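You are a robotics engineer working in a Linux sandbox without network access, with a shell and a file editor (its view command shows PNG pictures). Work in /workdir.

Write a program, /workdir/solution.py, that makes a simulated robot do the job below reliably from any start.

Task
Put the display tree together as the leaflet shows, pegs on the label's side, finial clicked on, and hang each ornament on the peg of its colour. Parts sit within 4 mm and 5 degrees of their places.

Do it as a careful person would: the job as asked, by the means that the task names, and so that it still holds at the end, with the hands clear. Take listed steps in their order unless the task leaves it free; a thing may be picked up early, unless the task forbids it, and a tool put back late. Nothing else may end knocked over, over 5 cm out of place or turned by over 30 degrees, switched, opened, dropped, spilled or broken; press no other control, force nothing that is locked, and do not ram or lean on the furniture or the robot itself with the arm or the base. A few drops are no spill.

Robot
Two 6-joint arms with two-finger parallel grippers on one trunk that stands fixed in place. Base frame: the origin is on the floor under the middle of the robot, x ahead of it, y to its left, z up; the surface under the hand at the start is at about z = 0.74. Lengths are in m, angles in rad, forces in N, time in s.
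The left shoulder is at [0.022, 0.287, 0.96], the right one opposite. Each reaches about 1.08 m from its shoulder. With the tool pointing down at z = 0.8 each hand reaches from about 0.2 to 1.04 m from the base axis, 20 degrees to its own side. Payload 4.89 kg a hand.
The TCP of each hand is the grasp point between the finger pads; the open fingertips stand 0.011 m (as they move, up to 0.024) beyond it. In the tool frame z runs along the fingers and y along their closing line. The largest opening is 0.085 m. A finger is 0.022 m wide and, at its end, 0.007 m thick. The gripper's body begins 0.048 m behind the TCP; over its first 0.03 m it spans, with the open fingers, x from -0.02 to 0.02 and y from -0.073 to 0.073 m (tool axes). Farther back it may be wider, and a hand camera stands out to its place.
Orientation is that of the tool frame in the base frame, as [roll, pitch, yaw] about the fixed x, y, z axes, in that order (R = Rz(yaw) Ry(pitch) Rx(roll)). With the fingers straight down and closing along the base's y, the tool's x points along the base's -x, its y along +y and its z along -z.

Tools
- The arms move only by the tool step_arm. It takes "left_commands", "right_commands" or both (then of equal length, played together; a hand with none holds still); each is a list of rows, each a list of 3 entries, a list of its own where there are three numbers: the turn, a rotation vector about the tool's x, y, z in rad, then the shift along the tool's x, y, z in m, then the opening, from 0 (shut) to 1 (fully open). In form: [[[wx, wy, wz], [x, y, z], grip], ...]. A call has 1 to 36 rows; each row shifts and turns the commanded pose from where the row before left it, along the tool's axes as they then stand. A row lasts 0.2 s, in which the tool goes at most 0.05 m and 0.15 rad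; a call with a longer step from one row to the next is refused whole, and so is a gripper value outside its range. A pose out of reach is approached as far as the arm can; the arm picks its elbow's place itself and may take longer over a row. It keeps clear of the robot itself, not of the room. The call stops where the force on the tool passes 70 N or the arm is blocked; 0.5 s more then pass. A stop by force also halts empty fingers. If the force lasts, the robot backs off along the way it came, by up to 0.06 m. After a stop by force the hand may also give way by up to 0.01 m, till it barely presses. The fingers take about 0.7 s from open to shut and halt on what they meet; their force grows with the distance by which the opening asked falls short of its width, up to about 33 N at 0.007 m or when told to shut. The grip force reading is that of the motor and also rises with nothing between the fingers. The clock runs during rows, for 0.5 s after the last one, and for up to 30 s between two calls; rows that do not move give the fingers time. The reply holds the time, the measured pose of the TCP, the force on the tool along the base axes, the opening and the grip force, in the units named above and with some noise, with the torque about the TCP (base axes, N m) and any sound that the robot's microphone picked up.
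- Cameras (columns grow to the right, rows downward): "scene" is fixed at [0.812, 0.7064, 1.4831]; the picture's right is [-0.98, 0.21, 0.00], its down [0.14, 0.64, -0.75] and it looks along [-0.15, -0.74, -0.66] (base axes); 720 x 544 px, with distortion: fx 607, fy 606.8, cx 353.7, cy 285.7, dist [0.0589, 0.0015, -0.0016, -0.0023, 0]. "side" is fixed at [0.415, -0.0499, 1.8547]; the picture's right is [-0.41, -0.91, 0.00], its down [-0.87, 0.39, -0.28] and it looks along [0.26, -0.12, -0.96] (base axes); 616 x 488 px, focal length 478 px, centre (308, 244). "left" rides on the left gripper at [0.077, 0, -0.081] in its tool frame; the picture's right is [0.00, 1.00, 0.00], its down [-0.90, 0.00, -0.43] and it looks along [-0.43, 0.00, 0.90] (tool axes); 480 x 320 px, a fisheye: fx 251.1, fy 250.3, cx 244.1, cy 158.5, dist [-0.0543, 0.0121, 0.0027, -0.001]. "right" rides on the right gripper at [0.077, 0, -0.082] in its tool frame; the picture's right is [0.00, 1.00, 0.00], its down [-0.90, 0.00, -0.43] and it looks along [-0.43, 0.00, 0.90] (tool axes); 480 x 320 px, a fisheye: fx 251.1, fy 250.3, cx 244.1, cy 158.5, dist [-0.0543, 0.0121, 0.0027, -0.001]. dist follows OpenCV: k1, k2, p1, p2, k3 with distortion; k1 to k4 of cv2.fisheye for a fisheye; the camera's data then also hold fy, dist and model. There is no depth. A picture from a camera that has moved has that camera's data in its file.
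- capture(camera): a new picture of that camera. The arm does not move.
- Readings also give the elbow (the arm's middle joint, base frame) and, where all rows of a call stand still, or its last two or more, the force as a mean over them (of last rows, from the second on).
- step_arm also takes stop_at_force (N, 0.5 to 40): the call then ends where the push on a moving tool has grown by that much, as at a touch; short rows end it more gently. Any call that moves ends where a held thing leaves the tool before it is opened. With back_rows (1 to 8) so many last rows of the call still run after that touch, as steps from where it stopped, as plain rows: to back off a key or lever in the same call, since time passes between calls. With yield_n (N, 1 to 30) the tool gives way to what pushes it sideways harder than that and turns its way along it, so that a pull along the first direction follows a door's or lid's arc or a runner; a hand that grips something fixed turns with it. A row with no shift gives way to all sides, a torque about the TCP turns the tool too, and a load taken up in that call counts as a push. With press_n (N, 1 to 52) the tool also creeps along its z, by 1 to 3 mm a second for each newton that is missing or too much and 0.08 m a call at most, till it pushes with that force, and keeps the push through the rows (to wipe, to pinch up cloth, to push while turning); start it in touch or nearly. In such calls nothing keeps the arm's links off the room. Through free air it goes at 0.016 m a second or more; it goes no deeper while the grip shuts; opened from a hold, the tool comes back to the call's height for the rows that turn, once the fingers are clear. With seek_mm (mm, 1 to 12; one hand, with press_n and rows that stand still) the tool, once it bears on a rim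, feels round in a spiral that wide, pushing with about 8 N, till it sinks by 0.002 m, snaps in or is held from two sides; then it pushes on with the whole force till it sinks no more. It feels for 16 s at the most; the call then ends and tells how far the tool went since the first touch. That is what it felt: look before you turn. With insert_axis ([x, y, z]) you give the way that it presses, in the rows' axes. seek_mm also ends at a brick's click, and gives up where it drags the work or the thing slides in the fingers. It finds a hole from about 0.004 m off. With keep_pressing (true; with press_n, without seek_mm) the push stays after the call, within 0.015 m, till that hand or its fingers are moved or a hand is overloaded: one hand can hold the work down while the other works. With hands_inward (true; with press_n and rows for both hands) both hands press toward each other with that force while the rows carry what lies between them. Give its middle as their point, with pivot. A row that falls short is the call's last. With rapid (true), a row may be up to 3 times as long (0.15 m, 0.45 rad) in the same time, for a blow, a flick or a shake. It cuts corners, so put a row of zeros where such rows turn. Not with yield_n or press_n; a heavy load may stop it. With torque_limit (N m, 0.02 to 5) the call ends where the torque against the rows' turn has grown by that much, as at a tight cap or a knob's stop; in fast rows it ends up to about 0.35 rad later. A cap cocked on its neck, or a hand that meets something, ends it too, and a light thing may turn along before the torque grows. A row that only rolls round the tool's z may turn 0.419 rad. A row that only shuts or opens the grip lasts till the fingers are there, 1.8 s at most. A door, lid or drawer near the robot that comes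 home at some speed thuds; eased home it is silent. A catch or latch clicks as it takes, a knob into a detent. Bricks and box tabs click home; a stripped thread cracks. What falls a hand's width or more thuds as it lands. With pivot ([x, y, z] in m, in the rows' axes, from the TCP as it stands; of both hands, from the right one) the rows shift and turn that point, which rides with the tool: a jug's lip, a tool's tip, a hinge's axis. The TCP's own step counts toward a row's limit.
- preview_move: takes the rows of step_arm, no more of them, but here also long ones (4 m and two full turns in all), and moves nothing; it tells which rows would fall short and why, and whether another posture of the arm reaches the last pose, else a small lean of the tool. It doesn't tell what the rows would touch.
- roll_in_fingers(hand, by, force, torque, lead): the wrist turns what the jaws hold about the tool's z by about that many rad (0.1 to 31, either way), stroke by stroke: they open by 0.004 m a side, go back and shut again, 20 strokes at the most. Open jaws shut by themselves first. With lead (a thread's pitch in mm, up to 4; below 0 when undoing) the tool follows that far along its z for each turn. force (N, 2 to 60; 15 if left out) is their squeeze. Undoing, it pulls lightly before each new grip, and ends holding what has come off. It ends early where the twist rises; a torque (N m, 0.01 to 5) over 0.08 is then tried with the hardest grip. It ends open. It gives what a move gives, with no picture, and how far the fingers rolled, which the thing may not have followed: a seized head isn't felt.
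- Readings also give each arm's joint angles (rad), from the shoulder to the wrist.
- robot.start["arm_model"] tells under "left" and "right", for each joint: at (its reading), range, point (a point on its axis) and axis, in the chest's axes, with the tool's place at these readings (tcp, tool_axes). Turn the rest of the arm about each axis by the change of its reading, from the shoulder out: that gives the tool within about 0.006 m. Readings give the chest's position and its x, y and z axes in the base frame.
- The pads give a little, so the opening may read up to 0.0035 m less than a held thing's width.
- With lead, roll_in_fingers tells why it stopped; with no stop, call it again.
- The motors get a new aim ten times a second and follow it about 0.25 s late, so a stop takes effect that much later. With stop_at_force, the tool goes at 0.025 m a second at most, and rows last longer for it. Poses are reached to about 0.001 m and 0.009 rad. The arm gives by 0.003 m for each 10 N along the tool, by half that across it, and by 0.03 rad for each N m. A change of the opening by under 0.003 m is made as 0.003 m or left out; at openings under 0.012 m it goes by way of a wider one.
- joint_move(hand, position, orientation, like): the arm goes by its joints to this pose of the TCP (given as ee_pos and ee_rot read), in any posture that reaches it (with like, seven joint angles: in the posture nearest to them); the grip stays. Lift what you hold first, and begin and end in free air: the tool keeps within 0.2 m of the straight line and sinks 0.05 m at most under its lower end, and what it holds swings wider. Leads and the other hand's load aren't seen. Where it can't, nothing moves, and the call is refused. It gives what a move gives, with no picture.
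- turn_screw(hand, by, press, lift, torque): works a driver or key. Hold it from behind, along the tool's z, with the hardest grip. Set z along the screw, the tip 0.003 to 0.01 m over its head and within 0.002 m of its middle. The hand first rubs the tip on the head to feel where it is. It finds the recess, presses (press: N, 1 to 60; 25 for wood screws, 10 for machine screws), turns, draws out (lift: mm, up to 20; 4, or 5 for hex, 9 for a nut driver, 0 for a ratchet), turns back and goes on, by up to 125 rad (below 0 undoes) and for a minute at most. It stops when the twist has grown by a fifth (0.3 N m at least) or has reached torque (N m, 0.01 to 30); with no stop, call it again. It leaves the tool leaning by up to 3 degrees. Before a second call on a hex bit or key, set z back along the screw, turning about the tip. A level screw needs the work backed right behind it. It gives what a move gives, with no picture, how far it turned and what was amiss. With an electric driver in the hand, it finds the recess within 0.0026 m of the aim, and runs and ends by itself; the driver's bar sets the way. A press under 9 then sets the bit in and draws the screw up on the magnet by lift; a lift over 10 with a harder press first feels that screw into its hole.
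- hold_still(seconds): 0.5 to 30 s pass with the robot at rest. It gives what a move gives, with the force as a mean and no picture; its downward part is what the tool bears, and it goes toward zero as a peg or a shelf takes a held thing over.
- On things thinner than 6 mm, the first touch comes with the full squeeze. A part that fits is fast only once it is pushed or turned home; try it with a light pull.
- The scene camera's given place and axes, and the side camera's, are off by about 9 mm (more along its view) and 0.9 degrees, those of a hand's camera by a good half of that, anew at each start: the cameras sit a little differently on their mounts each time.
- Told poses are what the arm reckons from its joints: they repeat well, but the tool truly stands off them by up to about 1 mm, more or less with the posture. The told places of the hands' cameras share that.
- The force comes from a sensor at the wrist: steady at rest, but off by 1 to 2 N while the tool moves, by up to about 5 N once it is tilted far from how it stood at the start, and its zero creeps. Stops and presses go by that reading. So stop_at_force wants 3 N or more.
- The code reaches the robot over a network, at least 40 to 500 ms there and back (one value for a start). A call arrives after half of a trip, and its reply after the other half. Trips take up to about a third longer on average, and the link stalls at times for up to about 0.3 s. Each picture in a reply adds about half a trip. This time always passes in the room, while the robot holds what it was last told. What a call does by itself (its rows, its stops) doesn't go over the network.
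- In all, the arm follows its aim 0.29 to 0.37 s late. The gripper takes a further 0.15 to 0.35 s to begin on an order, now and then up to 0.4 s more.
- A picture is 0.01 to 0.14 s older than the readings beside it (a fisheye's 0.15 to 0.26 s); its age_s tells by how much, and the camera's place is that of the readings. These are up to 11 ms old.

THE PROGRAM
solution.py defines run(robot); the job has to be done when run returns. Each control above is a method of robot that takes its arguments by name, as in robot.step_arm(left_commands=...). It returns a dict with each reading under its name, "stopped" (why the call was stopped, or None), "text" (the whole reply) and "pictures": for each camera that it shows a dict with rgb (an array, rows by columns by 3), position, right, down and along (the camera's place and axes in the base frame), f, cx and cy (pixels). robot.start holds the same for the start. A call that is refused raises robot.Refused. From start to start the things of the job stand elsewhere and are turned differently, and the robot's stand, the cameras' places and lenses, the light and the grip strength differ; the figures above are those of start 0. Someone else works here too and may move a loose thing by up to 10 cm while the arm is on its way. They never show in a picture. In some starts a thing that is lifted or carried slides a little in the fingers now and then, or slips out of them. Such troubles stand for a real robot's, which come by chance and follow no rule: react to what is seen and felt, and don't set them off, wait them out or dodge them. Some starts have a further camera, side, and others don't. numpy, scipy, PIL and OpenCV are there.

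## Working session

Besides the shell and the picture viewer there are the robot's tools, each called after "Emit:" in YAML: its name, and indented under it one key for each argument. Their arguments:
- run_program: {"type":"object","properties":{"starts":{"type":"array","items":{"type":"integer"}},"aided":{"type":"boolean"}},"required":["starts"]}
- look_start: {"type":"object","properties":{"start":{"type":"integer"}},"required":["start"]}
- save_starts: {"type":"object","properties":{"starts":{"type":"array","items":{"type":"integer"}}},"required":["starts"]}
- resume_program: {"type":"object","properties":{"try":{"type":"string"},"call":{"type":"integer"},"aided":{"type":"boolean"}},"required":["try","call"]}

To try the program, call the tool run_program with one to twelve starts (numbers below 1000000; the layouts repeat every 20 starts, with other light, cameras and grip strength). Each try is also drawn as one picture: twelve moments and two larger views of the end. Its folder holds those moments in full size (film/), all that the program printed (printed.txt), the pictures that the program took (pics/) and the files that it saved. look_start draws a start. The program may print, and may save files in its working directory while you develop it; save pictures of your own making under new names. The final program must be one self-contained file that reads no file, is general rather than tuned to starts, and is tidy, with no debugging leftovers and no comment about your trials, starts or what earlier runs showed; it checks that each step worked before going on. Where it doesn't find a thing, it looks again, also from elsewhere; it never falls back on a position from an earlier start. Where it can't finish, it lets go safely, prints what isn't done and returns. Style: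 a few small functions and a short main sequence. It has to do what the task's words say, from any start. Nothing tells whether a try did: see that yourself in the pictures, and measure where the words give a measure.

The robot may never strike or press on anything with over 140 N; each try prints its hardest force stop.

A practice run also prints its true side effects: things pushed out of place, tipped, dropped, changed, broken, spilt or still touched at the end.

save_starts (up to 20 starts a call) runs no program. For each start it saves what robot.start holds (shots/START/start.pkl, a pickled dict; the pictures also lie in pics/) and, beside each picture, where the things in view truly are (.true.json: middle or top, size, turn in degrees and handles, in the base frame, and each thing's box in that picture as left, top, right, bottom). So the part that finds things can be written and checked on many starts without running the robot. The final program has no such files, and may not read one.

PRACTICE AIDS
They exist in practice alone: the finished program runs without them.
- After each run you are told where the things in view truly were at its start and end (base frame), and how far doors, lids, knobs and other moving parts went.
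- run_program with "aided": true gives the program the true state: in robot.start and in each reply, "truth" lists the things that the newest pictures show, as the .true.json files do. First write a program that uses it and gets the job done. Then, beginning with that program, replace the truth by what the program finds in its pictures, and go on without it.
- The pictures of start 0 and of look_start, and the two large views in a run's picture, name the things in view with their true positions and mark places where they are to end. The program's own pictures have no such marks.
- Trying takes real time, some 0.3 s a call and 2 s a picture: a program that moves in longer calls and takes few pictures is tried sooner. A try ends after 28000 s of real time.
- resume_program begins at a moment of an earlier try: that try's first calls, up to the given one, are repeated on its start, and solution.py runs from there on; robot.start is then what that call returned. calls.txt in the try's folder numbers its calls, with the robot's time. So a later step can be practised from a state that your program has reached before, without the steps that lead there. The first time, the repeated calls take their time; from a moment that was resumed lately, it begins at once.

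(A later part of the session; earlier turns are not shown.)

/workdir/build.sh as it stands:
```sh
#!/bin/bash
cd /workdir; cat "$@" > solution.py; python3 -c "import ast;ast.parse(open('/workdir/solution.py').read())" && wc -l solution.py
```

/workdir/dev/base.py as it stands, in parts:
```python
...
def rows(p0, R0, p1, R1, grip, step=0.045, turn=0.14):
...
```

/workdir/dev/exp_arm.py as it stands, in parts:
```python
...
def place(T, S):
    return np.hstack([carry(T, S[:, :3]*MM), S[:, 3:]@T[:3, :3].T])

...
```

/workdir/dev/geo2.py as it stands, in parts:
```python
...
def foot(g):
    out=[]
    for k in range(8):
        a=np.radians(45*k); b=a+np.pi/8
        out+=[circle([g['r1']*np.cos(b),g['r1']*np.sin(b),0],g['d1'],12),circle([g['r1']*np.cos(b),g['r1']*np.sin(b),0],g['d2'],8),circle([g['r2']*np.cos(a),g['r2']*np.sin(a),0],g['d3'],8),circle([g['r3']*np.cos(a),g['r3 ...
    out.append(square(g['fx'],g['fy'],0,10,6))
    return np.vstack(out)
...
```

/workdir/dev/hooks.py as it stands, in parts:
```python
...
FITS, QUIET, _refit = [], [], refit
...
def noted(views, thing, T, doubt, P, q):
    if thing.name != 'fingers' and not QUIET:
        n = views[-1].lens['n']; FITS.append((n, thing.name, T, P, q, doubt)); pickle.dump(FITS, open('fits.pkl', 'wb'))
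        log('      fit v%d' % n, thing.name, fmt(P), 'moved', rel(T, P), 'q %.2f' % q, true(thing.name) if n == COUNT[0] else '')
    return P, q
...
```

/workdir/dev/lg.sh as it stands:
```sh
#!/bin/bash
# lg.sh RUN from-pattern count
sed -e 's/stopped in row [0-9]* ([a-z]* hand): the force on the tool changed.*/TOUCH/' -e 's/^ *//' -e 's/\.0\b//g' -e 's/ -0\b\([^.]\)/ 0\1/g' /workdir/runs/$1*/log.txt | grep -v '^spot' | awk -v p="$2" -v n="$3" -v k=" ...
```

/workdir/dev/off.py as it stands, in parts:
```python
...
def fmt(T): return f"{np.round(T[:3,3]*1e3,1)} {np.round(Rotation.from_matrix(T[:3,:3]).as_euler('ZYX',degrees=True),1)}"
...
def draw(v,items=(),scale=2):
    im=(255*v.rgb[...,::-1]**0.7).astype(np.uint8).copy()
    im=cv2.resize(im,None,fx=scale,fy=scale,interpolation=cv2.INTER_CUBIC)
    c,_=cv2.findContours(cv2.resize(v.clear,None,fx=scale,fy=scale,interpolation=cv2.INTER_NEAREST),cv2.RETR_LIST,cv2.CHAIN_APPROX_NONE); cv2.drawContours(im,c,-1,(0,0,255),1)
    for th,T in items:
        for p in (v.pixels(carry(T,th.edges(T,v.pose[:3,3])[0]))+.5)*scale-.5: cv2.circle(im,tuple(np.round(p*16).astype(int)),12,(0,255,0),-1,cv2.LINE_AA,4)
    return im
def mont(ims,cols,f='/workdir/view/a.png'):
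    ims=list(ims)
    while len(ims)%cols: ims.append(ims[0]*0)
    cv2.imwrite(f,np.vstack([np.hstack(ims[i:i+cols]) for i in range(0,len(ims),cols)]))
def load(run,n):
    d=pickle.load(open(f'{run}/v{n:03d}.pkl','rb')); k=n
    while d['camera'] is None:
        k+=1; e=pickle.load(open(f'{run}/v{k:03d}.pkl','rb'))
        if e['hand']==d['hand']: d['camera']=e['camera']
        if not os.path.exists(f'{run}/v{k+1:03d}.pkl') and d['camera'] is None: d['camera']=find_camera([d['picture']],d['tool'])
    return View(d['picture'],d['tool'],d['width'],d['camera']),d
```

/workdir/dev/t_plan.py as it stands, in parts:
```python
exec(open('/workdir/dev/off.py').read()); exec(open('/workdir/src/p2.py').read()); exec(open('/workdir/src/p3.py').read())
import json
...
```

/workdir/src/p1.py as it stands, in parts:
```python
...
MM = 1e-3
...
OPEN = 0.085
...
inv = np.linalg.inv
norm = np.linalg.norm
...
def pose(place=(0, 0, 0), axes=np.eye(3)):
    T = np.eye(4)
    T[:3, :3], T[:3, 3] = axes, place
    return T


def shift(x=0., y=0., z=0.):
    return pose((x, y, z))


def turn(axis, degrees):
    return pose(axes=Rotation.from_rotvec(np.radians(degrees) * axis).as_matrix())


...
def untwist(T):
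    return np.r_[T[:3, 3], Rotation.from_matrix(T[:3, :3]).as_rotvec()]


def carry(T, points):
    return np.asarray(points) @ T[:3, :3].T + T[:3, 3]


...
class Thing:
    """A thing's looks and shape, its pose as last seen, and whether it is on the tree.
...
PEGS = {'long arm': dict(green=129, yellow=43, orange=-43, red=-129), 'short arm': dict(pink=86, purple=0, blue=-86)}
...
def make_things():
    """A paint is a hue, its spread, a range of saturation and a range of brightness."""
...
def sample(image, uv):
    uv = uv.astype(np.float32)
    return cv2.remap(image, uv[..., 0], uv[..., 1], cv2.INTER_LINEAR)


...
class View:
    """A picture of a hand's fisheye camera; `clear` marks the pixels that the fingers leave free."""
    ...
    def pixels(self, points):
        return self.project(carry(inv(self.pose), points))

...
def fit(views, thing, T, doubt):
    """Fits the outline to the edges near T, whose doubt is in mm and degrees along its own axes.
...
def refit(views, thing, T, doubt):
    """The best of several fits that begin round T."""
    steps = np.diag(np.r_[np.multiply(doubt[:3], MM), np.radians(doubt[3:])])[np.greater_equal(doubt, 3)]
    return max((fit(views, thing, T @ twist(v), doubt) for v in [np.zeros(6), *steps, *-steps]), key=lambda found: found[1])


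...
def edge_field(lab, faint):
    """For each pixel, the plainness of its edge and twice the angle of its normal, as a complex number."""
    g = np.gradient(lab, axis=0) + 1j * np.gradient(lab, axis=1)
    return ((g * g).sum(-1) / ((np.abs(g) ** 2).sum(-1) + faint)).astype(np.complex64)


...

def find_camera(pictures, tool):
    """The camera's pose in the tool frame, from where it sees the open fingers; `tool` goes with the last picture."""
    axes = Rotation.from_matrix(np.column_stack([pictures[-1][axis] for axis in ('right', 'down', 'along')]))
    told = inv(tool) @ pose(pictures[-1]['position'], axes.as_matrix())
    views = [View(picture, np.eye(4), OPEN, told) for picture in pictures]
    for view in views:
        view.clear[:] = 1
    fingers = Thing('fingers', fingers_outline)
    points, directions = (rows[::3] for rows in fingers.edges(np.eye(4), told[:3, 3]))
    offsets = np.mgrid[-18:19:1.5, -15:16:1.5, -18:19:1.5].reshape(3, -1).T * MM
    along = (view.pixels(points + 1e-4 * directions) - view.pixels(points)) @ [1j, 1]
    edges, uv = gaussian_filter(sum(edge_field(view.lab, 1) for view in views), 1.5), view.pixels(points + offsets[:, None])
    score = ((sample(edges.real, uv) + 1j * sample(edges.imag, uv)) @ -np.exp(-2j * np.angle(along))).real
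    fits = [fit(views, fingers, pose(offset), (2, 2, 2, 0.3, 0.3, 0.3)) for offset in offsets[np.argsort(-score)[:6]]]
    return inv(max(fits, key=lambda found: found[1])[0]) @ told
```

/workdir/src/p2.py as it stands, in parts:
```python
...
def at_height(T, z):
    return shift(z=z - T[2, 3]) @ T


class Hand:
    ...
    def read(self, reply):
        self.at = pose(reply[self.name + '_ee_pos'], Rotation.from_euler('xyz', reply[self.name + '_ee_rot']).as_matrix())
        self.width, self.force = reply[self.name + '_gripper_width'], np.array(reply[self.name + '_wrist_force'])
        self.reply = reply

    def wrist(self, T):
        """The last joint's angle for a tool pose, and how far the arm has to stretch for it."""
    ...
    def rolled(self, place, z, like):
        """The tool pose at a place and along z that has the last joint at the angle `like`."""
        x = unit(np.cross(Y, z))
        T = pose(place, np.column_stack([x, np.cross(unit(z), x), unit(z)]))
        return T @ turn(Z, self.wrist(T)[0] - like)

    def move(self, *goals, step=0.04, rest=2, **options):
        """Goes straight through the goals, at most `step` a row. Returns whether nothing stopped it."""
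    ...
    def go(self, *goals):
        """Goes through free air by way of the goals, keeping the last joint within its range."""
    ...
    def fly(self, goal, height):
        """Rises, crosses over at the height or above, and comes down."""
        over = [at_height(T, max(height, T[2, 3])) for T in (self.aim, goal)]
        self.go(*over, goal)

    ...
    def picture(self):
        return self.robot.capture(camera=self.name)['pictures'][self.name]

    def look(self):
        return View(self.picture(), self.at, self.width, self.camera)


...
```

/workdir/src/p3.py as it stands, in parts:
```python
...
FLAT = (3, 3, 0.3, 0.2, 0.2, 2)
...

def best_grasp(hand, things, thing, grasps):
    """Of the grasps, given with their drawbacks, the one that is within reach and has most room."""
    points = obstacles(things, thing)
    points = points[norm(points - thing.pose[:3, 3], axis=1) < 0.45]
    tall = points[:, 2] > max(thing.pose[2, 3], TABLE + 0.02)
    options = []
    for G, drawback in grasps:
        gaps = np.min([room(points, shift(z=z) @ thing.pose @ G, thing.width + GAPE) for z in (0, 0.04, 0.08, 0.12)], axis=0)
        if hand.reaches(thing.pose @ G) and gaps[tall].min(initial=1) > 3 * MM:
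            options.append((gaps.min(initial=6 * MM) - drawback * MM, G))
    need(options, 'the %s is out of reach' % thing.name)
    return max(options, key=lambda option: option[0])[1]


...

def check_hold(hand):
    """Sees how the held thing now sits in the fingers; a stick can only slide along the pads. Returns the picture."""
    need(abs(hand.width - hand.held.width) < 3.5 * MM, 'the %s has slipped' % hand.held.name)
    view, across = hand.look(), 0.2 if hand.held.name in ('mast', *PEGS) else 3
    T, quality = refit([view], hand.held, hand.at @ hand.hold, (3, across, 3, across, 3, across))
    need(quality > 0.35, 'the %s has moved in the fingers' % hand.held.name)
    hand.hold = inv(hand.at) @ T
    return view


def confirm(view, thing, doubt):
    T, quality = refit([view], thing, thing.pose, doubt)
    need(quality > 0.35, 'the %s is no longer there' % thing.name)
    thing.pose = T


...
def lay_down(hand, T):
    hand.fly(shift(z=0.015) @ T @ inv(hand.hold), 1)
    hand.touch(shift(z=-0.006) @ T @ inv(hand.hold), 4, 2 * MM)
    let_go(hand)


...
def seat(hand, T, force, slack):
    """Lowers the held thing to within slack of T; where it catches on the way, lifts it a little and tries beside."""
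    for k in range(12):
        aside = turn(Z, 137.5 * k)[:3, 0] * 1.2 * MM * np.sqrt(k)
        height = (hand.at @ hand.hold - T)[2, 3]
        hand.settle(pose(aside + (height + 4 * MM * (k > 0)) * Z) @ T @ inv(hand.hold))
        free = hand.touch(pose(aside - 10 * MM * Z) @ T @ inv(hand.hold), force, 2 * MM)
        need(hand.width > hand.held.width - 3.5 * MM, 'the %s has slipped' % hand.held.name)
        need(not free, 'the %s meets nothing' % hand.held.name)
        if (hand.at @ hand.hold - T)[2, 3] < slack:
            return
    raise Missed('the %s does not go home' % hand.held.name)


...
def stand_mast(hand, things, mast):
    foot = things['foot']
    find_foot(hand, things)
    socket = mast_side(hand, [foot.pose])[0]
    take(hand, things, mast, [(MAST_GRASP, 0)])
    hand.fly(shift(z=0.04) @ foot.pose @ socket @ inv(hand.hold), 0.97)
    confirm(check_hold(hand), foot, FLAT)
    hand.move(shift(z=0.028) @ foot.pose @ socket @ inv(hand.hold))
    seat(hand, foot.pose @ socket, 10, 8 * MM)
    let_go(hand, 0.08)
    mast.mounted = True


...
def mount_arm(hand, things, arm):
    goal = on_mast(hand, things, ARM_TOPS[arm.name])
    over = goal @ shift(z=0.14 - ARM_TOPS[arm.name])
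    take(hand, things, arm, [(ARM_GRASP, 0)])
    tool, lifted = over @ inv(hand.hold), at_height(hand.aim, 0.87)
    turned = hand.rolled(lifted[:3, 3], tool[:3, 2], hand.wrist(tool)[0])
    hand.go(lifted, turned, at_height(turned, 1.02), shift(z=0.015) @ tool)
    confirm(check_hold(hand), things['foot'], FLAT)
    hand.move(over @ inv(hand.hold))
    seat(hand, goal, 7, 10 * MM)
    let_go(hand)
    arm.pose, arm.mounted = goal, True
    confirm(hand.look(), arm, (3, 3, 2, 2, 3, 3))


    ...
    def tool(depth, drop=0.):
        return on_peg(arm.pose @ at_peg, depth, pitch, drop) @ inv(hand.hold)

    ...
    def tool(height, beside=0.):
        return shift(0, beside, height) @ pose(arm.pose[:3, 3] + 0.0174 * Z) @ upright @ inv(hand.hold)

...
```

```bash
cd /workdir; python3 - <<'E'
p='src/p3.py'; s=open(p).read()
a='''at_height(hand.aim, 0.87)
    turned = hand.rolled(lifted[:3, 3], tool[:3, 2], hand.wrist(tool)[0])
    hand.go(lifted, turned, at_height(turned, 1.02), shift(z=0.015) @ tool)'''
assert a in s
s=s.replace(a,'''at_height(hand.aim, 1.015)
    hand.go(lifted, hand.rolled(lifted[:3, 3], tool[:3, 2], hand.wrist(tool)[0]), shift(z=0.012) @ tool)''')
s=s.replace("hand.fly(shift(z=0.015) @ T @ inv(hand.hold), 1)","hand.fly(shift(z=0.015) @ T @ inv(hand.hold), 1.02)")
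open(p,'w').write(s)
E
dev/lg.sh 018_start22 "== mount_arm" 20 | cut -c1-170 | tail -8; ./build.sh src/p1.py src/p2.py src/p3.py dev/hooks.py
```

```text
186 l [630.7 222.3 1048.8|179.9 -0.1 -179.9] off (-1.3 0.9 1.2|0.1 0.1 0.1) F [0.4, -0.6, -0.6] w 84.7 roll 6
fit v24 long arm [629.3 220.9 760.2|-88.2 0.1 0.1] moved (0.5 -0.1 -0.8|0.1 0.1 -1.2) q 0.83 TRUE [0.614, 0.221, 0.753] yaw -88 tilt 0 z [0.745, 0.761]
fit v24 finial [687.8 99.8 759.1|-0 0 0] moved (0.6 0.1 0.1|0 0 -0) q 0.91 TRUE [0.687, 0.101, 0.761] yaw -98 tilt 0 z [0.745, 0.776]
192 l [629.4 247.5 829.7|-88.5 -45.2 -179.8] off (-0.4 -0.9 1|-0.1 0.3 0.2) F [0.7, -0.1, -0.2] w 38.1 roll 73
fit v25 long arm [629.3 220.8 761.2|-88.3 0.3 0.2] moved (0.2 0 1|0.1 0.3 -0.1) q 0.91 TRUE [0.614, 0.221, 0.753] yaw -88 tilt 0 z [0.745, 0.761]
196 l [629.1 247.5 786.1|-88.5 -45.2 -179.8] off (-0.4 -0.6 0.7|-0.1 0.5 0) F [1.4, 1.3, 0] w 38.1 roll 73
fit v26 long arm [628.9 220.8 760.8|-88.3 0.3 0.2] moved (-0 -0.4 -0.4|0.1 0 0) q 0.93 TRUE [0.614, 0.221, 0.753] yaw -88 tilt 0 z [0.745, 0.761]
198 l [629.4 247.5 771.3|-88.5 -45.2 -179.8] off (0.1 -1.3 0.3|-0.2 0.5 0) F [1.8, 0.4, -0.2] w 38.1 roll 73
1002 solution.py
```

Emit:
run_program:
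  starts: [21,22,20]
  aided: true

```text
start 21: the program ran to its end; ended at 632 s after 253 calls; force stops 0; side effects: none; picture: runs/019_start21/film.png
truly, at the start (base frame, m): tree foot middle [0.846, 0.052, 0.755], turned -96.0 degrees; stepped mast middle [0.7, 0.253, 0.755], turned -90.0 degrees; red ornament middle [0.546, -0.387, 0.749], turned -86.0 degrees; orange ornament middle [0.749, -0.198, 0.744], turned -5.0 degrees; yellow ornament middle [0.539, -0.307, 0.749], turned -82.0 degrees; green ornament middle [0.63, -0.227, 0.749], turned 136.0 degrees; long peg arm middle [0.617, 0.225, 0.753], turned -90.0 degrees; blue ornament middle [0.533, -0.228, 0.749], turned -87.0 degrees; purple ornament middle [0.552, -0.466, 0.749], turned -82.0 degrees; pink ornament middle [0.766, -0.403, 0.744], turned -105.0 degrees; short peg arm middle [0.543, 0.225, 0.753], turned -90.0 degrees; gold finial middle [0.7, 0.095, 0.761], turned 90.0 degrees; ornament tray middle [0.595, -0.343, 0.744], turned -86.0 degrees; stick tray middle [0.62, 0.225, 0.744], turned -90.0 degrees; leaflet middle [1.035, -0.338, 0.873], turned -100.0 degrees; yellow fabric paint middle [0.61, 0.45, 0.779], turned -60.0 degrees
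truly, at the end (base frame, m): tree foot middle [0.711, -0.029, 0.755], turned -4.0 degrees; stepped mast middle [0.711, -0.029, 0.86], turned 176.0 degrees; red ornament middle [0.546, -0.387, 0.749], turned -86.0 degrees; orange ornament middle [0.749, -0.198, 0.744], turned -5.0 degrees; yellow ornament middle [0.539, -0.307, 0.749], turned -82.0 degrees; green ornament middle [0.63, -0.227, 0.749], turned 136.0 degrees; long peg arm middle [0.617, 0.215, 0.753], turned -91.0 degrees; blue ornament middle [0.533, -0.228, 0.749], turned -87.0 degrees; purple ornament middle [0.552, -0.466, 0.749], turned -82.0 degrees; pink ornament middle [0.766, -0.403, 0.744], turned -105.0 degrees; short peg arm middle [0.543, 0.225, 0.753], turned -90.0 degrees; gold finial middle [0.7, 0.095, 0.761], turned 90.0 degrees; yellow fabric paint middle [0.61, 0.45, 0.779], turned -60.0 degrees; ornament tray middle [0.595, -0.343, 0.744], turned -86.0 degrees; fabric paint caddy middle [0.525, 0.52, 0.753], turned -90.0 degrees; pink fabric paint middle [0.61, 0.515, 0.779], turned -75.0 degrees
Trying again: the mast does not go home
Trying again: the foot is no longer there
Trying again: the foot is no longer there
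Trying again: the foot is no longer there
Trying again: the foot is no longer there
Trying again: the foot is no longer there
Not on the tree: long arm, short arm, green, yellow, orange, red, pink, purple, blue, finial

start 22: the program ran to its end; ended at 533 s after 192 calls; force stops 0; side effects: none; picture: runs/019_start22/film.png
truly, at the start (base frame, m): tree foot middle [0.804, -0.042, 0.755], turned 10.0 degrees; stepped mast middle [0.696, 0.252, 0.755], turned -88.0 degrees; red ornament middle [0.56, -0.355, 0.749], turned -90.0 degrees; orange ornament middle [0.745, -0.277, 0.748], turned 141.0 degrees; yellow ornament middle [0.56, -0.274, 0.749], turned -86.0 degrees; green ornament middle [0.657, -0.235, 0.749], turned -92.0 degrees; long peg arm middle [0.614, 0.221, 0.753], turned -88.0 degrees; blue ornament middle [0.56, -0.195, 0.749], turned -91.0 degrees; purple ornament middle [0.561, -0.434, 0.749], turned -86.0 degrees; pink ornament middle [0.661, -0.456, 0.75], turned -147.0 degrees; short peg arm middle [0.54, 0.219, 0.753], turned -88.0 degrees; gold finial middle [0.66, -0.111, 0.756], turned -98.0 degrees; stick tray middle [0.617, 0.221, 0.744], turned -88.0 degrees; ornament tray middle [0.612, -0.315, 0.744], turned -90.0 degrees; yellow fabric paint middle [0.61, 0.45, 0.779], turned -60.0 degrees; pink fabric paint middle [0.61, 0.515, 0.779], turned -75.0 degrees
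truly, at the end (base frame, m): tree foot middle [0.758, -0.032, 0.755], turned 0.0 degrees; stepped mast middle [0.758, -0.032, 0.86], turned -180.0 degrees; red ornament middle [0.56, -0.355, 0.749], turned -90.0 degrees; orange ornament middle [0.745, -0.277, 0.748], turned 141.0 degrees; yellow ornament middle [0.56, -0.274, 0.749], turned -86.0 degrees; green ornament middle [0.657, -0.235, 0.749], turned -92.0 degrees; long peg arm middle [0.616, 0.211, 0.753], turned -89.0 degrees; blue ornament middle [0.56, -0.195, 0.749], turned -91.0 degrees; purple ornament middle [0.561, -0.434, 0.749], turned -86.0 degrees; pink ornament middle [0.661, -0.456, 0.75], turned -147.0 degrees; short peg arm middle [0.54, 0.219, 0.753], turned -88.0 degrees; gold finial middle [0.688, 0.1, 0.761], turned -98.0 degrees; yellow fabric paint middle [0.61, 0.45, 0.779], turned -60.0 degrees; fabric paint caddy middle [0.525, 0.52, 0.753], turned -90.0 degrees; ornament tray middle [0.612, -0.315, 0.744], turned -90.0 degrees; pink fabric paint middle [0.61, 0.515, 0.779], turned -75.0 degrees
Trying again: the foot is no longer there
Trying again: the foot is no longer there
Trying again: the foot is no longer there
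Trying again: the foot is no longer there
Trying again: the foot is no longer there
Not on the tree: long arm, short arm, green, yellow, orange, red, pink, purple, blue, finial

start 20: the program ran to its end; ended at 575 s after 199 calls; force stops 0; side effects: none; picture: runs/019_start20/film.png
truly, at the start (base frame, m): tree foot middle [0.868, -0.092, 0.755], turned 81.0 degrees; stepped mast middle [0.723, 0.211, 0.755], turned -92.0 degrees; red ornament middle [0.613, -0.365, 0.749], turned -90.0 degrees; orange ornament middle [0.801, -0.369, 0.748], turned 97.0 degrees; yellow ornament middle [0.613, -0.284, 0.749], turned -86.0 degrees; green ornament middle [0.725, -0.207, 0.749], turned -127.0 degrees; long peg arm middle [0.639, 0.185, 0.753], turned -92.0 degrees; blue ornament middle [0.613, -0.205, 0.749], turned -91.0 degrees; purple ornament middle [0.613, -0.444, 0.749], turned -86.0 degrees; pink ornament middle [0.71, -0.405, 0.749], turned -94.0 degrees; short peg arm middle [0.565, 0.187, 0.753], turned -92.0 degrees; gold finial middle [0.729, -0.049, 0.756], turned -126.0 degrees; stick tray middle [0.643, 0.185, 0.744], turned -92.0 degrees; ornament tray middle [0.665, -0.325, 0.744], turned -90.0 degrees
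truly, at the end (base frame, m): tree foot middle [0.77, -0.058, 0.755], turned 2.0 degrees; stepped mast middle [0.77, -0.058, 0.86], turned 2.0 degrees; red ornament middle [0.613, -0.365, 0.749], turned -90.0 degrees; orange ornament middle [0.801, -0.369, 0.748], turned 97.0 degrees; yellow ornament middle [0.613, -0.284, 0.749], turned -86.0 degrees; green ornament middle [0.725, -0.207, 0.749], turned -127.0 degrees; long peg arm middle [0.64, 0.171, 0.755], turned -91.0 degrees; blue ornament middle [0.613, -0.205, 0.749], turned -91.0 degrees; purple ornament middle [0.613, -0.444, 0.749], turned -86.0 degrees; pink ornament middle [0.71, -0.405, 0.749], turned -94.0 degrees; short peg arm middle [0.565, 0.186, 0.753], turned -92.0 degrees; gold finial middle [0.71, 0.061, 0.761], turned -130.0 degrees; yellow fabric paint middle [0.66, 0.45, 0.779], turned -60.0 degrees; fabric paint caddy middle [0.575, 0.52, 0.753], turned -90.0 degrees; ornament tray middle [0.665, -0.325, 0.744], turned -90.0 degrees; pink fabric paint middle [0.66, 0.515, 0.779], turned -75.0 degrees
Trying again: the finial is no longer there
Trying again: the long arm has moved in the fingers
Trying again: the foot is no longer there
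Trying again: the foot is no longer there
Trying again: the foot is no longer there
Trying again: the foot is no longer there
Not on the tree: long arm, short arm, green, yellow, orange, red, pink, purple, blue, finial
```

```bash
cd /workdir; dev/lg.sh 019_start21 "== stand_mast" 30 | cut -c1-170 | sed -n '4,30p'; grep -B3 "!! the \(long arm\|finial\)" runs/019_start20/log.txt | cut -c1-190; grep -m1 -B3 "!! the foot" runs/019_start20/log.txt | cut -c1-190
```

```text
38 l [705.1 71.5 947.8|174.3 15 -179.9] off (0.4 0.5 -0.7|0 0 -0.2) F [0.5, 0.8, 0.1] w 85.3 roll 13
fit v8 foot [843.2 52.5 769.9|-95 0 -0] moved (-0.4 -1.9 -0.1|-0 0 0.9) q 0.48 TRUE [0.846, 0.052, 0.755] yaw -96 tilt 0 z [0.74, 0.77]
label ratio 3.47 [843.2 52.5 769.9|-95 0 -0] TRUE [0.846, 0.052, 0.755] yaw -96 tilt 0 z [0.74, 0.77]
41 l [698.7 267.9 1050.2|180 -0.2 -179.9] off (0.7 0.6 -0.2|0.1 0.2 0) F [0.4, -0.3, 0] w 85.3 roll 2
fit v9 mast [699 259.2 753.6|-90.1 0 0.1] moved (0.6 -0.4 -1.4|0.1 0 -0.1) q 0.69 TRUE [0.7, 0.253, 0.755] yaw -90 tilt 90 z [0.745, 0.765]
fit v9 finial [698.6 93.4 758.7|0 0 -0] moved (-0.6 0.1 -0.3|-0 0 0) q 0.94 TRUE [0.7, 0.095, 0.761] yaw 90 tilt 0 z [0.745, 0.776]
49 l [698.6 302.6 830.3|90 -44.9 179.9] off (0 -0.5 0.5|0.1 -0.1 -0.1) F [-0.4, 0.9, -0.3] w 29.6 roll -72
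fit v10 mast [699.9 260.1 753.6|-90.1 0.2 0] moved (-0.9 0.9 0|-0 0.2 0.1) q 0.66 TRUE [0.7, 0.253, 0.755] yaw -90 tilt 90 z [0.745, 0.765]
53 l [699.5 303 785.6|90 -44.9 179.9] off (-0.2 -0.5 0.1|-0 -0.3 0) F [0.2, 0.8, 0.3] w 29.6 roll -72
fit v11 mast [699.9 260 754|-90 0.2 0.1] moved (0.1 0 0.3|0 0 0) q 0.61 TRUE [0.7, 0.253, 0.755] yaw -90 tilt 90 z [0.745, 0.765]
55 l [699.7 302.9 771.6|90 -44.9 179.9] off (0.3 -0.2 -0.3|-0 -0.3 0) F [-0.3, 1, 0.1] w 29.6 roll -72
57 l [699.8 302.8 771.7|90 -45.4 180] off  F [-0.1, 0.9, 0.1] w 20.1 roll -71
58 l [699.6 302.7 811|89.9 -45.5 180] off (-0.3 -0.3 -0.1|-0 0.3 0.1) F [-0.4, 0.9, -1] w 20.1 roll -71
65 l [844.3 69.2 849.7|85.4 45 -179.7] off (-0.1 -0.3 0.4|0.1 0 -0.2) F [1, -1, -0.1] w 20.1 roll -92
fit v12 mast [843 51.6 890.3|65.7 -89.4 -160.5] moved (-2.3 0 -0.6|-0 -0.6 0) q 0.63 TRUE [0.842, 0.046, 0.899] yaw 85 tilt 5 z [0.786, 1.011]
fit v12 foot [846 51.7 769.5|-95.8 0.1 0] moved (0.6 2.9 -0.5|-0 0.1 -0.9) q 0.48 TRUE [0.846, 0.052, 0.755] yaw -96 tilt 0 z [0.74, 0.77]
66 l [847.2 69.8 839.7|84.5 44.5 -179.5] off (0.3 -0.7 0.1|0.2 -0.2 -0.2) F [0.7, -0.8, 0.6] w 20.1 roll -94
67 l [847.2 69.8 839.9|84.5 44.5 -179.5] off (0 -0.7 -0.2|0.2 -0.2 -0.2) F [0.3, -0.8, 0.4] w 20.1 roll -94
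68 l [848.7 69.2 838.7|84.5 44.5 -179.5] off (0.5 0.9 0.9|0.2 -0.2 -0.2) F [0.3, -0.5, 0.4] w 20.1 roll -93
69 l [847.3 70 840.3|84.5 44.5 -179.5] off (-0.1 -0.6 -0.7|0.2 -0.2 -0.2) F [0.6, -1.4, 0.4] w 20.1 roll -94
70 l [847.6 69.1 839.4|84.5 44.5 -179.5] off (-0.1 -0.2 0.6|0.2 -0.2 -0.2) F [0.9, -0.5, 0.4] w 20.1 roll -93
73 l [847.9 69.1 831.8|84.4 44.6 -179.6] off (-21.1 0.1 -21|0.2 -0.2 -0.1) F [1.3, -1, 2.5] w 20.1 roll -93 TOUCH
74 l [846.7 70.1 835.3|84.1 43.9 -180] off (0.2 -0.2 0.6|0 0.5 0.1) F [0.8, -0.6, -0.2] w 20.1 roll -93
76 l [847.1 70.2 832.1|84 44.3 179.8] off (-21.1 0.1 -21.4|-0.1 0.1 0.2) F [0.6, -0.9, 1.9] w 20.1 roll -94 TOUCH
77 l [847.4 68.4 835.9|84.5 44.4 -179.5] off (0.5 -0.6 -0.2|0.2 -0.1 -0.2) F [1, -0.8, -0.1] w 20.1 roll -93
78 l [848.6 67.7 835.7|84.5 44.4 -179.5] off (0.2 0.6 0.3|0.2 -0.1 -0.2) F [0.7, -0.6, -0.1] w 20.1 roll -93
79 l [847.7 67.2 836.2|84.5 44.4 -179.5] off (-0.6 -0.2 0.4|0.2 -0.1 -0.2) F [1, -1, 0.3] w 20.1 roll -93
      fit v7 green [719.0 -201.7 752.0|-38.1 -0.0 0.0] moved (0.5 0.6 -0.0|0.0 -0.0 1.9) q 0.88 TRUE [0.725, -0.207, 0.749] yaw -127.0 tilt 0 z [0.745, 0.754]
   45 l [728.5 -37.4 830.4|-90.2 -44.9 -179.9] off (0.2 0.1 -0.3|-0.1 -0.1 0.2) F [-1.4, -1.9, 0.8] w 38.0 roll 107
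      fit v8 finial [732.8 -48.8 758.7|0.0 -0.0 -0.0] moved (4.2 -0.1 -0.0|-0.0 -0.0 0.0) q 0.01 TRUE [0.668, -0.047, 0.756] yaw -130.0 tilt 0 z [0.74, 0.771]
!! the finial is no longer there
--
  243 l [655.2 212.6 810.3|-92.0 -44.9 -179.6] off (-1.5 0.4 -0.3|-0.2 0.2 0.1) F [-1.0, -1.3, -0.4] w 28.1 roll 74
  256 l [741.6 -60.4 1015.6|2.3 -45.8 -180.0] off (-0.3 0.7 -0.8|-0.1 0.6 0.1) F [0.8, -1.6, 1.7] w 28.1 roll -154
      fit v29 long arm [770.2 -59.2 1004.7|2.3 2.3 0.0] moved (1.4 0.0 -0.8|-0.0 3.0 -0.0) q 0.20 TRUE [0.78, -0.074, 0.985] yaw 3.0 tilt 9 z [0.953, 1.017]
!! the long arm has moved in the fingers
  328 l [741.2 -61.1 1015.5|2.9 -45.2 179.7] off (-0.9 1.4 -1.0|0.0 0.2 -0.3) F [1.0, -2.1, 1.9] w 28.1 roll -153
      fit v35 long arm [766.9 -60.0 1005.6|2.6 -0.0 -0.2] moved (-1.4 -0.1 0.5|0.0 0.2 -0.1) q 0.86 TRUE [0.767, -0.076, 0.998] yaw 2.0 tilt 0 z [0.989, 1.007]
      fit v35 foot [769.2 -58.6 769.8|2.3 -0.0 0.0] moved (-0.9 -0.9 0.0|-0.0 -0.0 -0.2) q 0.31 TRUE [0.77, -0.058, 0.755] yaw 2.0 tilt 0 z [0.74, 0.77]
!! the foot is no longer there
```

```bash
cd /workdir; cat > /tmp/a.py <<'E'
exec(open('/workdir/dev/off.py').read())
th=make_things(); ims=[]
for run,n,name in (('019_start21',12,'mast'),('019_start22',None,'mast'),('019_start20',29,'long arm'),('019_start20',35,'long arm')):
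    run='/workdir/runs/'+run; F=pickle.load(open(run+'/fits.pkl','rb'))
    f=[f for f in F if f[1]==name and (f[0]==n or n is None and f[2][2,3]>.85)][0]; v,d=load(run,f[0]); T=f[2]; t=th[name]
    R=[]
    for a,b,c in itertools.product((-8,-4,0,4,8),(-8,-4,0,4,8),(-10,-5,0,5,10)):
        P,q=fit([v],t,T@shift(a*MM,0,b*MM)@turn(Y,c),(3,.2,3,.2,3,.2)); u=untwist(inv(T)@P); R.append((q,np.round([u[0]*1e3,u[2]*1e3,np.degrees(u[4])],1),P))
    R.sort(key=lambda r:-r[0]); print(name,f[0],[(round(float(r[0]),2),r[1].tolist()) for r in R[:40:3]]); k={'mast':'stepped mast','long arm':'long peg arm'}[name]; print(d['truth'][k]['centre'],d['truth'][k]['tilt'],fmt(R[0][2]))
    ims.append(draw(v,[(t,R[0][2])],1.4))
mont(ims,2)
E
python3 /tmp/a.py
```

```text
mast 12 [(0.71, [3.6, -10.6, 6.5]), (0.68, [3.9, -9.5, 5.0]), (0.6, [-1.3, -0.0, 0.2]), (0.56, [-4.0, -8.2, 6.7]), (0.55, [-3.9, 4.0, -4.8]), (0.51, [-0.8, -7.7, 0.9]), (0.51, [-1.3, -5.1, 3.7]), (0.49, [-4.4, 1.0, -3.5]), (0.47, [7.7, -7.4, -4.1]), (0.46, [-4.5, -5.5, 3.8]), (0.42, [4.0, -3.7, 0.8]), (0.4, [8.0, -5.7, 3.0]), (0.38, [8.0, -0.5, -0.6]), (0.37, [-6.9, -8.3, -0.4])]
[0.842, 0.046, 0.899] 5 [842.2  41.7 896.3] [-93.2 -83.5  -1.7]
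mast 16 [(0.63, [8.0, 1.7, -1.6]), (0.57, [-0.8, -0.3, -0.1]), (0.55, [-2.1, 0.9, -2.3]), (0.52, [8.1, 7.5, -5.5]), (0.49, [-3.0, 6.5, -6.3]), (0.47, [3.7, 1.5, -1.4]), (0.47, [-3.1, -0.2, -0.5]), (0.46, [-1.7, 1.3, 3.2]), (0.46, [-1.6, 2.8, -0.7]), (0.45, [4.5, 2.2, 4.8]), (0.45, [3.8, -3.1, 1.0]), (0.45, [-2.8, 9.5, -7.8]), (0.44, [2.8, 3.8, -3.6]), (0.43, [2.9, -6.7, 10.6])]
[0.804, -0.04, 0.899] 1 [801.5 -41.3 901.5] [-176.6  -88.3 -173. ]
long arm 29 [(0.88, [11.7, -11.7, 10.6]), (0.5, [11.3, -9.8, 9.4]), (0.37, [10.2, -12.4, 5.8]), (0.36, [4.0, -7.3, 9.6]), (0.28, [5.5, -11.9, 4.4]), (0.26, [-4.5, -6.9, 9.1]), (0.25, [2.2, -8.5, -3.7]), (0.24, [-4.1, -10.2, 4.3]), (0.22, [-7.4, 8.5, 11.0]), (0.21, [3.3, -4.3, -6.3]), (0.2, [7.0, -10.1, -10.5]), (0.2, [1.4, 2.9, -3.7]), (0.19, [3.8, 2.5, 10.3]), (0.19, [8.7, 3.7, 10.8])]
[0.78, -0.074, 0.985] 9 [780.5 -58.8 993.9] [2.4 9.8 0. ]
long arm 35 [(0.84, [-1.3, 0.5, 0.2]), (0.8, [-1.1, 1.4, 0.7]), (0.64, [1.0, -4.0, -1.0]), (0.56, [-1.5, 1.3, -1.2]), (0.53, [-0.9, -1.3, 5.0]), (0.48, [-2.8, 7.4, 5.1]), (0.44, [-1.0, -1.0, 7.5]), (0.44, [-3.7, -2.1, 0.5]), (0.43, [7.2, -1.6, 0.2]), (0.42, [-8.1, -0.8, -0.0]), (0.41, [-4.0, -6.9, -1.2]), (0.41, [4.5, -5.4, -2.4]), (0.41, [6.6, -6.2, 0.1]), (0.39, [6.6, 1.9, 3.2])]
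[0.767, -0.076, 0.998] 0 [ 766.9  -60.  1005.6] [ 2.6 -0.  -0.2]
```

View /workdir/view/a.png

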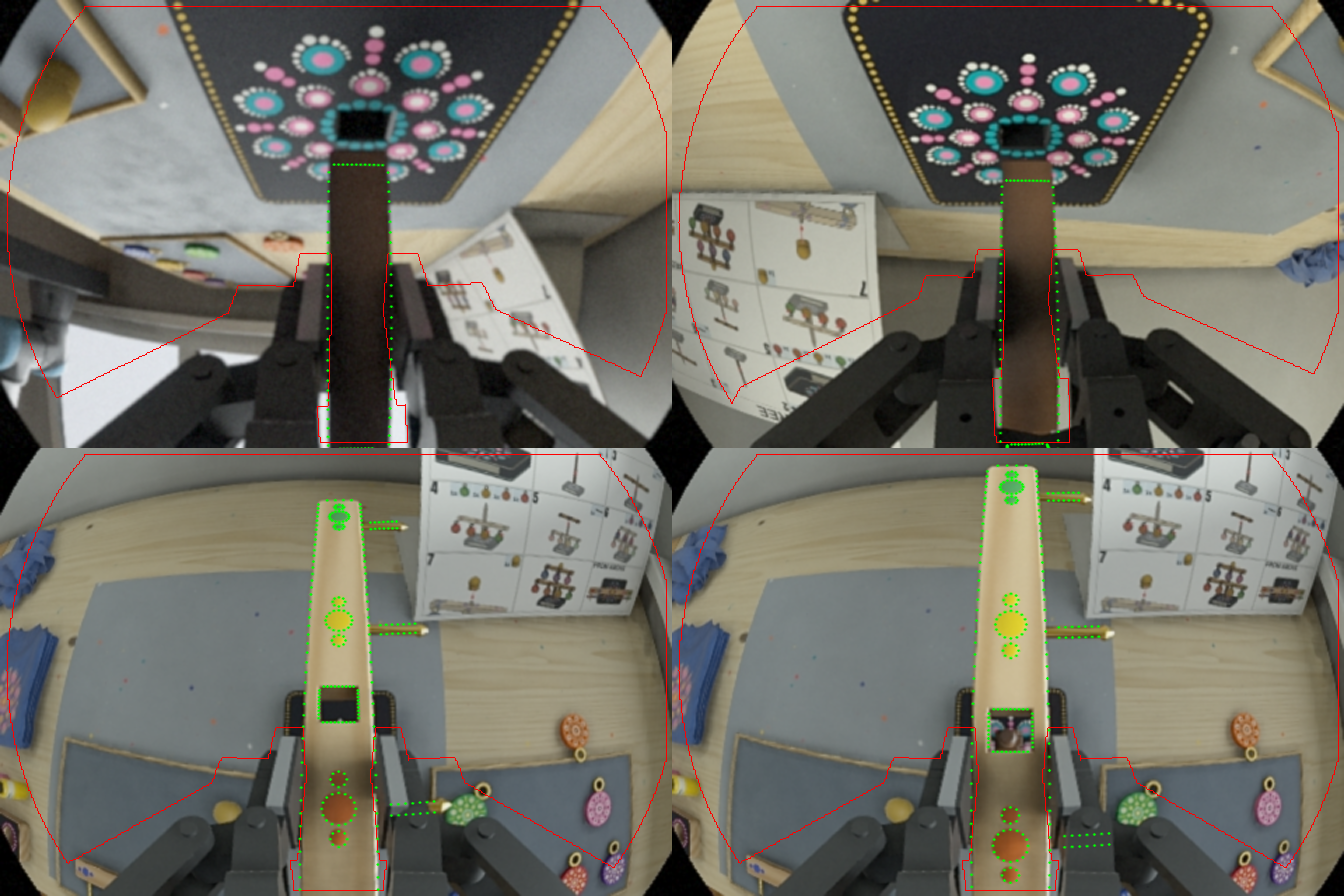

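```bash
cd /workdir; python3 - <<'E'
def rep(a,b):
    global s
    assert s.count(a)==1,(s.count(a),a); s=s.replace(a,b)
def cut(a,b,new):
    global s
    i=s.index(a); j=s.index(b,i) if b else len(s); s=s[:i]+new+s[j:]
p='src/p1.py'; s=open(p).read()
cut("def find_camera",None,'''def search(views, thing, poses, doubt):
    """The best fit from the first pose and from those of the many others that lie best on edges; the views are from one place."""
    view = views[0]
    points, directions = (rows[::2] for rows in thing.edges(poses[0], view.pose[:3, 3]))
    along = (view.pixels(carry(poses[0], points + 1e-4 * directions)) - view.pixels(carry(poses[0], points))) @ [1j, 1]
    edges = gaussian_filter(sum(edge_field(view.lab, 2) for view in views) * view.clear, 1.5)
    uv = view.pixels(points @ poses[:, :3, :3].transpose(0, 2, 1) + poses[:, None, :3, 3])
    score = ((sample(edges.real, uv) + 1j * sample(edges.imag, uv)) @ -np.exp(-2j * np.angle(along))).real
    return max((fit(views, thing, poses[k], doubt) for k in [0, *np.argsort(-score)[:8]]), key=lambda found: found[1])


def find_camera(pictures, tool):
    """The camera's pose in the tool frame, from where it sees the open fingers; `tool` goes with the last picture."""
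    axes = Rotation.from_matrix(np.column_stack([pictures[-1][axis] for axis in ('right', 'down', 'along')]))
    told = inv(tool) @ pose(pictures[-1]['position'], axes.as_matrix())
    views = [View(picture, np.eye(4), OPEN, told) for picture in pictures]
    for view in views:
        view.clear[:] = 1
    offsets = sorted(itertools.product(np.arange(-18, 19, 1.5) * MM, repeat=3), key=norm)
    fingers = search(views, Thing('fingers', fingers_outline), np.array([*map(pose, offsets)]), (2, 2, 2, 0.3, 0.3, 0.3))[0]
    return inv(fingers) @ told
''')
open(p,'w').write(s)
p='src/p3.py'; s=open(p).read()
rep('''    T, quality = refit([view], hand.held, hand.at @ hand.hold, (3, across, 3, across, 3, across))
''','''    T, quality = search([view], hand.held, hand.at @ SLIDES @ hand.hold, (2, across, 2, across, 2, across))
''')
rep("across = hand.look(), 0.2 if hand.held.name in ('mast', *PEGS) else 3","across = hand.look(), 0.2 if hand.held.name in ('mast', *PEGS) else 2")
rep('''def best_grasp(''','''SLIDES = np.array([shift(x * MM, 0, z * MM + 0.01) @ turn(Y, a) @ shift(z=-0.01)
                   for x, z, a in sorted(itertools.product(np.arange(-18, 19, 1.5), repeat=3), key=norm)])


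def best_grasp(''')
rep("    confirm(check_hold(hand), things['foot'], FLAT)\n    hand.move(over","    check_hold(hand)\n    hand.move(over")
rep("hand.fly(shift(z=0.04) @ foot.pose @ socket @ inv(hand.hold), 0.97)","hand.fly(shift(z=0.1) @ foot.pose @ socket @ inv(hand.hold), 0.95)")
rep("        aside = turn(Z, 137.5 * k)[:3, 0] * 1.2 * MM * np.sqrt(k)\n","        aside = np.array([np.cross(hand.at[:3, 1], Z), hand.at[:3, 1]]).T @ turn(Z, 137.5 * k)[:2, 0] * np.sqrt(k) * MM\n")
rep("np.array([np.cross(hand.at[:3, 1], Z), hand.at[:3, 1]]).T @ turn(Z, 137.5 * k)[:2, 0] * np.sqrt(k) * MM","turn(Z, 137.5 * k)[:2, 0] @ [1.5 * np.cross(hand.at[:3, 1], Z), 0.7 * hand.at[:3, 1]] * np.sqrt(k) * MM")
open(p,'w').write(s)
p='dev/hooks.py'; s=open(p).read()
s+='''_search = search
def search(views, thing, poses, doubt):
    QUIET.append(1); P, q = _search(views, thing, poses, doubt); QUIET.pop()
    return noted(views, thing, poses[0], doubt, P, q)
'''
open(p,'w').write(s)
E
cat > /tmp/a.py <<'E'
exec(open('/workdir/dev/off.py').read()); exec(open('/workdir/src/p2.py').read()); exec(open('/workdir/src/p3.py').read())
th=make_things()
for run in ('019_start20','019_start21','017_start22','012_start1','015_start1'):
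    run='/workdir/runs/'+run; F=pickle.load(open(run+'/fits.pkl','rb')); seen={}
    for f in F:
        if f[1] not in th or f[2][2,3]<.79: continue
        v,d=load(run,f[0]); T=f[2]; t=th[f[1]]
        if abs(d['width']-t.width)>.003 or norm(T[:3,3]-d['tool'][:3,3])>.06 or seen.get(f[1],0)>1: continue
        seen[f[1]]=seen.get(f[1],0)+1; a=.2 if f[1] in('mast',*PEGS) else 2; t0=time.time()
        P,q=search([v],t,d['tool']@SLIDES@inv(d['tool'])@T,(2,a,2,a,2,a)); u=untwist(inv(T)@P)
        print(run[-9:],f[0],f[1],'q %.2f (%.2f)'%(q,f[4]),np.round(u[:3]*1e3,1),np.round(np.degrees(u[3:]),1),'%.1fs'%(time.time()-t0))
cams=pickle.load(open('/workdir/dev/cams.pkl','rb'))
for s in range(20,30):
  for h,k in (('l',4),('r',2)):
    R=[pickle.load(open(f'/workdir/runs/011_start{s}/s{h}{i}.pkl','rb')) for i in range(k)]
    C=find_camera([list(r['pictures'].values())[0] for r in R],R[-1]['tool']); print('%.1f'%(norm((C-cams[s,h])[:3,3])*1e3),end=' ')
E
python3 /tmp/a.py
```

```text
9_start20 18 mast q 0.91 (0.91) [ 0.4 -0.  -0.1] [ 0.  -0.1  0.1] 0.4s
9_start20 29 long arm q 0.90 (0.20) [ 12.  -0. -13.] [ 0.  10.2  0.1] 0.3s
9_start20 35 long arm q 0.86 (0.86) [-1.2 -0.1  0.3] [ 0.   0.2 -0.1] 0.3s
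9_start21 12 mast q 0.59 (0.63) [-5.1  0.  -9. ] [-0.   5.9 -0.1] 0.2s
9_start21 18 mast q 0.82 (0.81) [-2.5  0.1 -1.1] [-0.  -1.1 -0.1] 0.2s
9_start21 29 long arm q 0.82 (0.58) [-0.5 -0.1 -4.7] [ 0.   2.9 -0.1] 0.2s
9_start21 35 long arm q 0.84 (0.51) [-0.1 -0.2 -6.2] [-0.   3.3 -0.2] 0.2s
7_start22 16 mast q 0.39 (0.55) [-1.7  0.1 -2. ] [ 0.   3.7 -0.1] 0.2s
7_start22 22 mast q 0.48 (0.61) [-1.4 -0.1 -4.8] [0.  2.5 0.1] 0.3s
7_start22 45 long arm q 0.87 (0.89) [-0.   0.  -0.4] [ 0.  -0.2 -0.1] 0.3s
7_start22 50 green q 0.80 (0.78) [-1.   0.5 -0.1] [ 0.3 -2.3 -0.4] 0.1s
7_start22 51 green q 0.77 (0.73) [ 1.1 -0.1 -4.2] [ 0.2 -7.1  0.7] 0.1s
7_start22 84 yellow q 0.79 (0.72) [ 0.1  1.1 -3.3] [ 0.2 -7.4  0.6] 0.1s
7_start22 85 yellow q 0.76 (0.79) [0.1 0.1 0. ] [-0.2  0.2 -0.2] 0.1s
7_start22 118 orange q 0.79 (0.77) [ 3.5 -2.7 -3.8] [-1.1  0.   0.8] 0.1s
7_start22 119 orange q 0.82 (0.81) [ 2.3 -1.2 -2.1] [-1.3 -0.7  0.9] 0.1s
7_start22 124 red q 0.77 (0.78) [ 0.2 -0.4 -4. ] [-0.1 -8.2 -0.4] 0.1s
7_start22 125 red q 0.72 (0.72) [ 0.4  0.1 -1.3] [ 0.  -1.8  0.3] 0.1s
7_start22 132 short arm q 0.77 (0.81) [-0.2 -0.2  0.4] [-0.   0.2  0. ] 0.2s
7_start22 137 pink q 0.64 (0.71) [0.2 0.3 0.1] [-0.  -0.1  0.9] 0.1s
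7_start22 138 pink q 0.68 (0.70) [-0.2 -0.1  0.1] [ 0.3 -0.2  0.1] 0.1s
7_start22 171 purple q 0.73 (0.78) [ 1.1 -0.2 -0.5] [0.2 0.4 0.2] 0.1s
7_start22 172 purple q 0.78 (0.75) [-0.1 -0.1 -1.1] [ 2.7 -3.3 -0.2] 0.1s
7_start22 177 blue q 0.66 (0.71) [-0.4 -0.6 -8.1] [-0.5 -1.2 -1.3] 0.1s
7_start22 178 blue q 0.73 (0.80) [-0.4  0.5  0.9] [-0.1  1.  -1. ] 0.1s
7_start22 183 finial q 0.72 (0.82) [ 0.5 -0.3  0.4] [-0. -0.  0.] 0.1s
12_start1 6 green q 0.64 (0.60) [-1.6  0.2 -1.3] [-0.2  1.1 -0.3] 0.1s
12_start1 7 green q 0.69 (0.70) [0.3 0.  0.2] [ 0.2 -0.1  0.4] 0.1s
12_start1 14 yellow q 0.73 (0.73) [ 0.4 -1.2  0.1] [0.8 0.4 0.6] 0.1s
12_start1 15 yellow q 0.77 (0.75) [1.4 0.9 1.3] [-1.3 -0.7 -0.3] 0.1s
12_start1 22 orange q 0.70 (0.70) [-2.1 -0.1 -1.1] [0.5 1.1 1.1] 0.1s
12_start1 23 orange q 0.62 (0.60) [ 0.3 -0.2 -0.5] [0.2 2.6 0.1] 0.1s
15_start1 8 short arm q 0.62 (0.84) [ 0.1 -0.2  0.3] [ 0.  -0.1 -0.1] 0.3s
15_start1 12 finial q 0.62 (0.70) [-1.8 -0.   0.3] [-0.   0.1 -0. ] 0.1s
15_start1 13 finial q 0.74 (0.74) [-0.1 -0.1 -1. ] [ 0.  0. -0.] 0.1s
15_start1 13 short arm q 0.76 (0.75) [-0.1  0.1 -0.3] [ 1.5 -0.1  0. ] 0.2s
0.0 0.0 0.0 0.0 0.0 0.0 0.0 0.0 0.0 0.0 0.0 0.0 0.0 0.0 0.0 0.0 0.0 0.0 0.0 0.0 
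```

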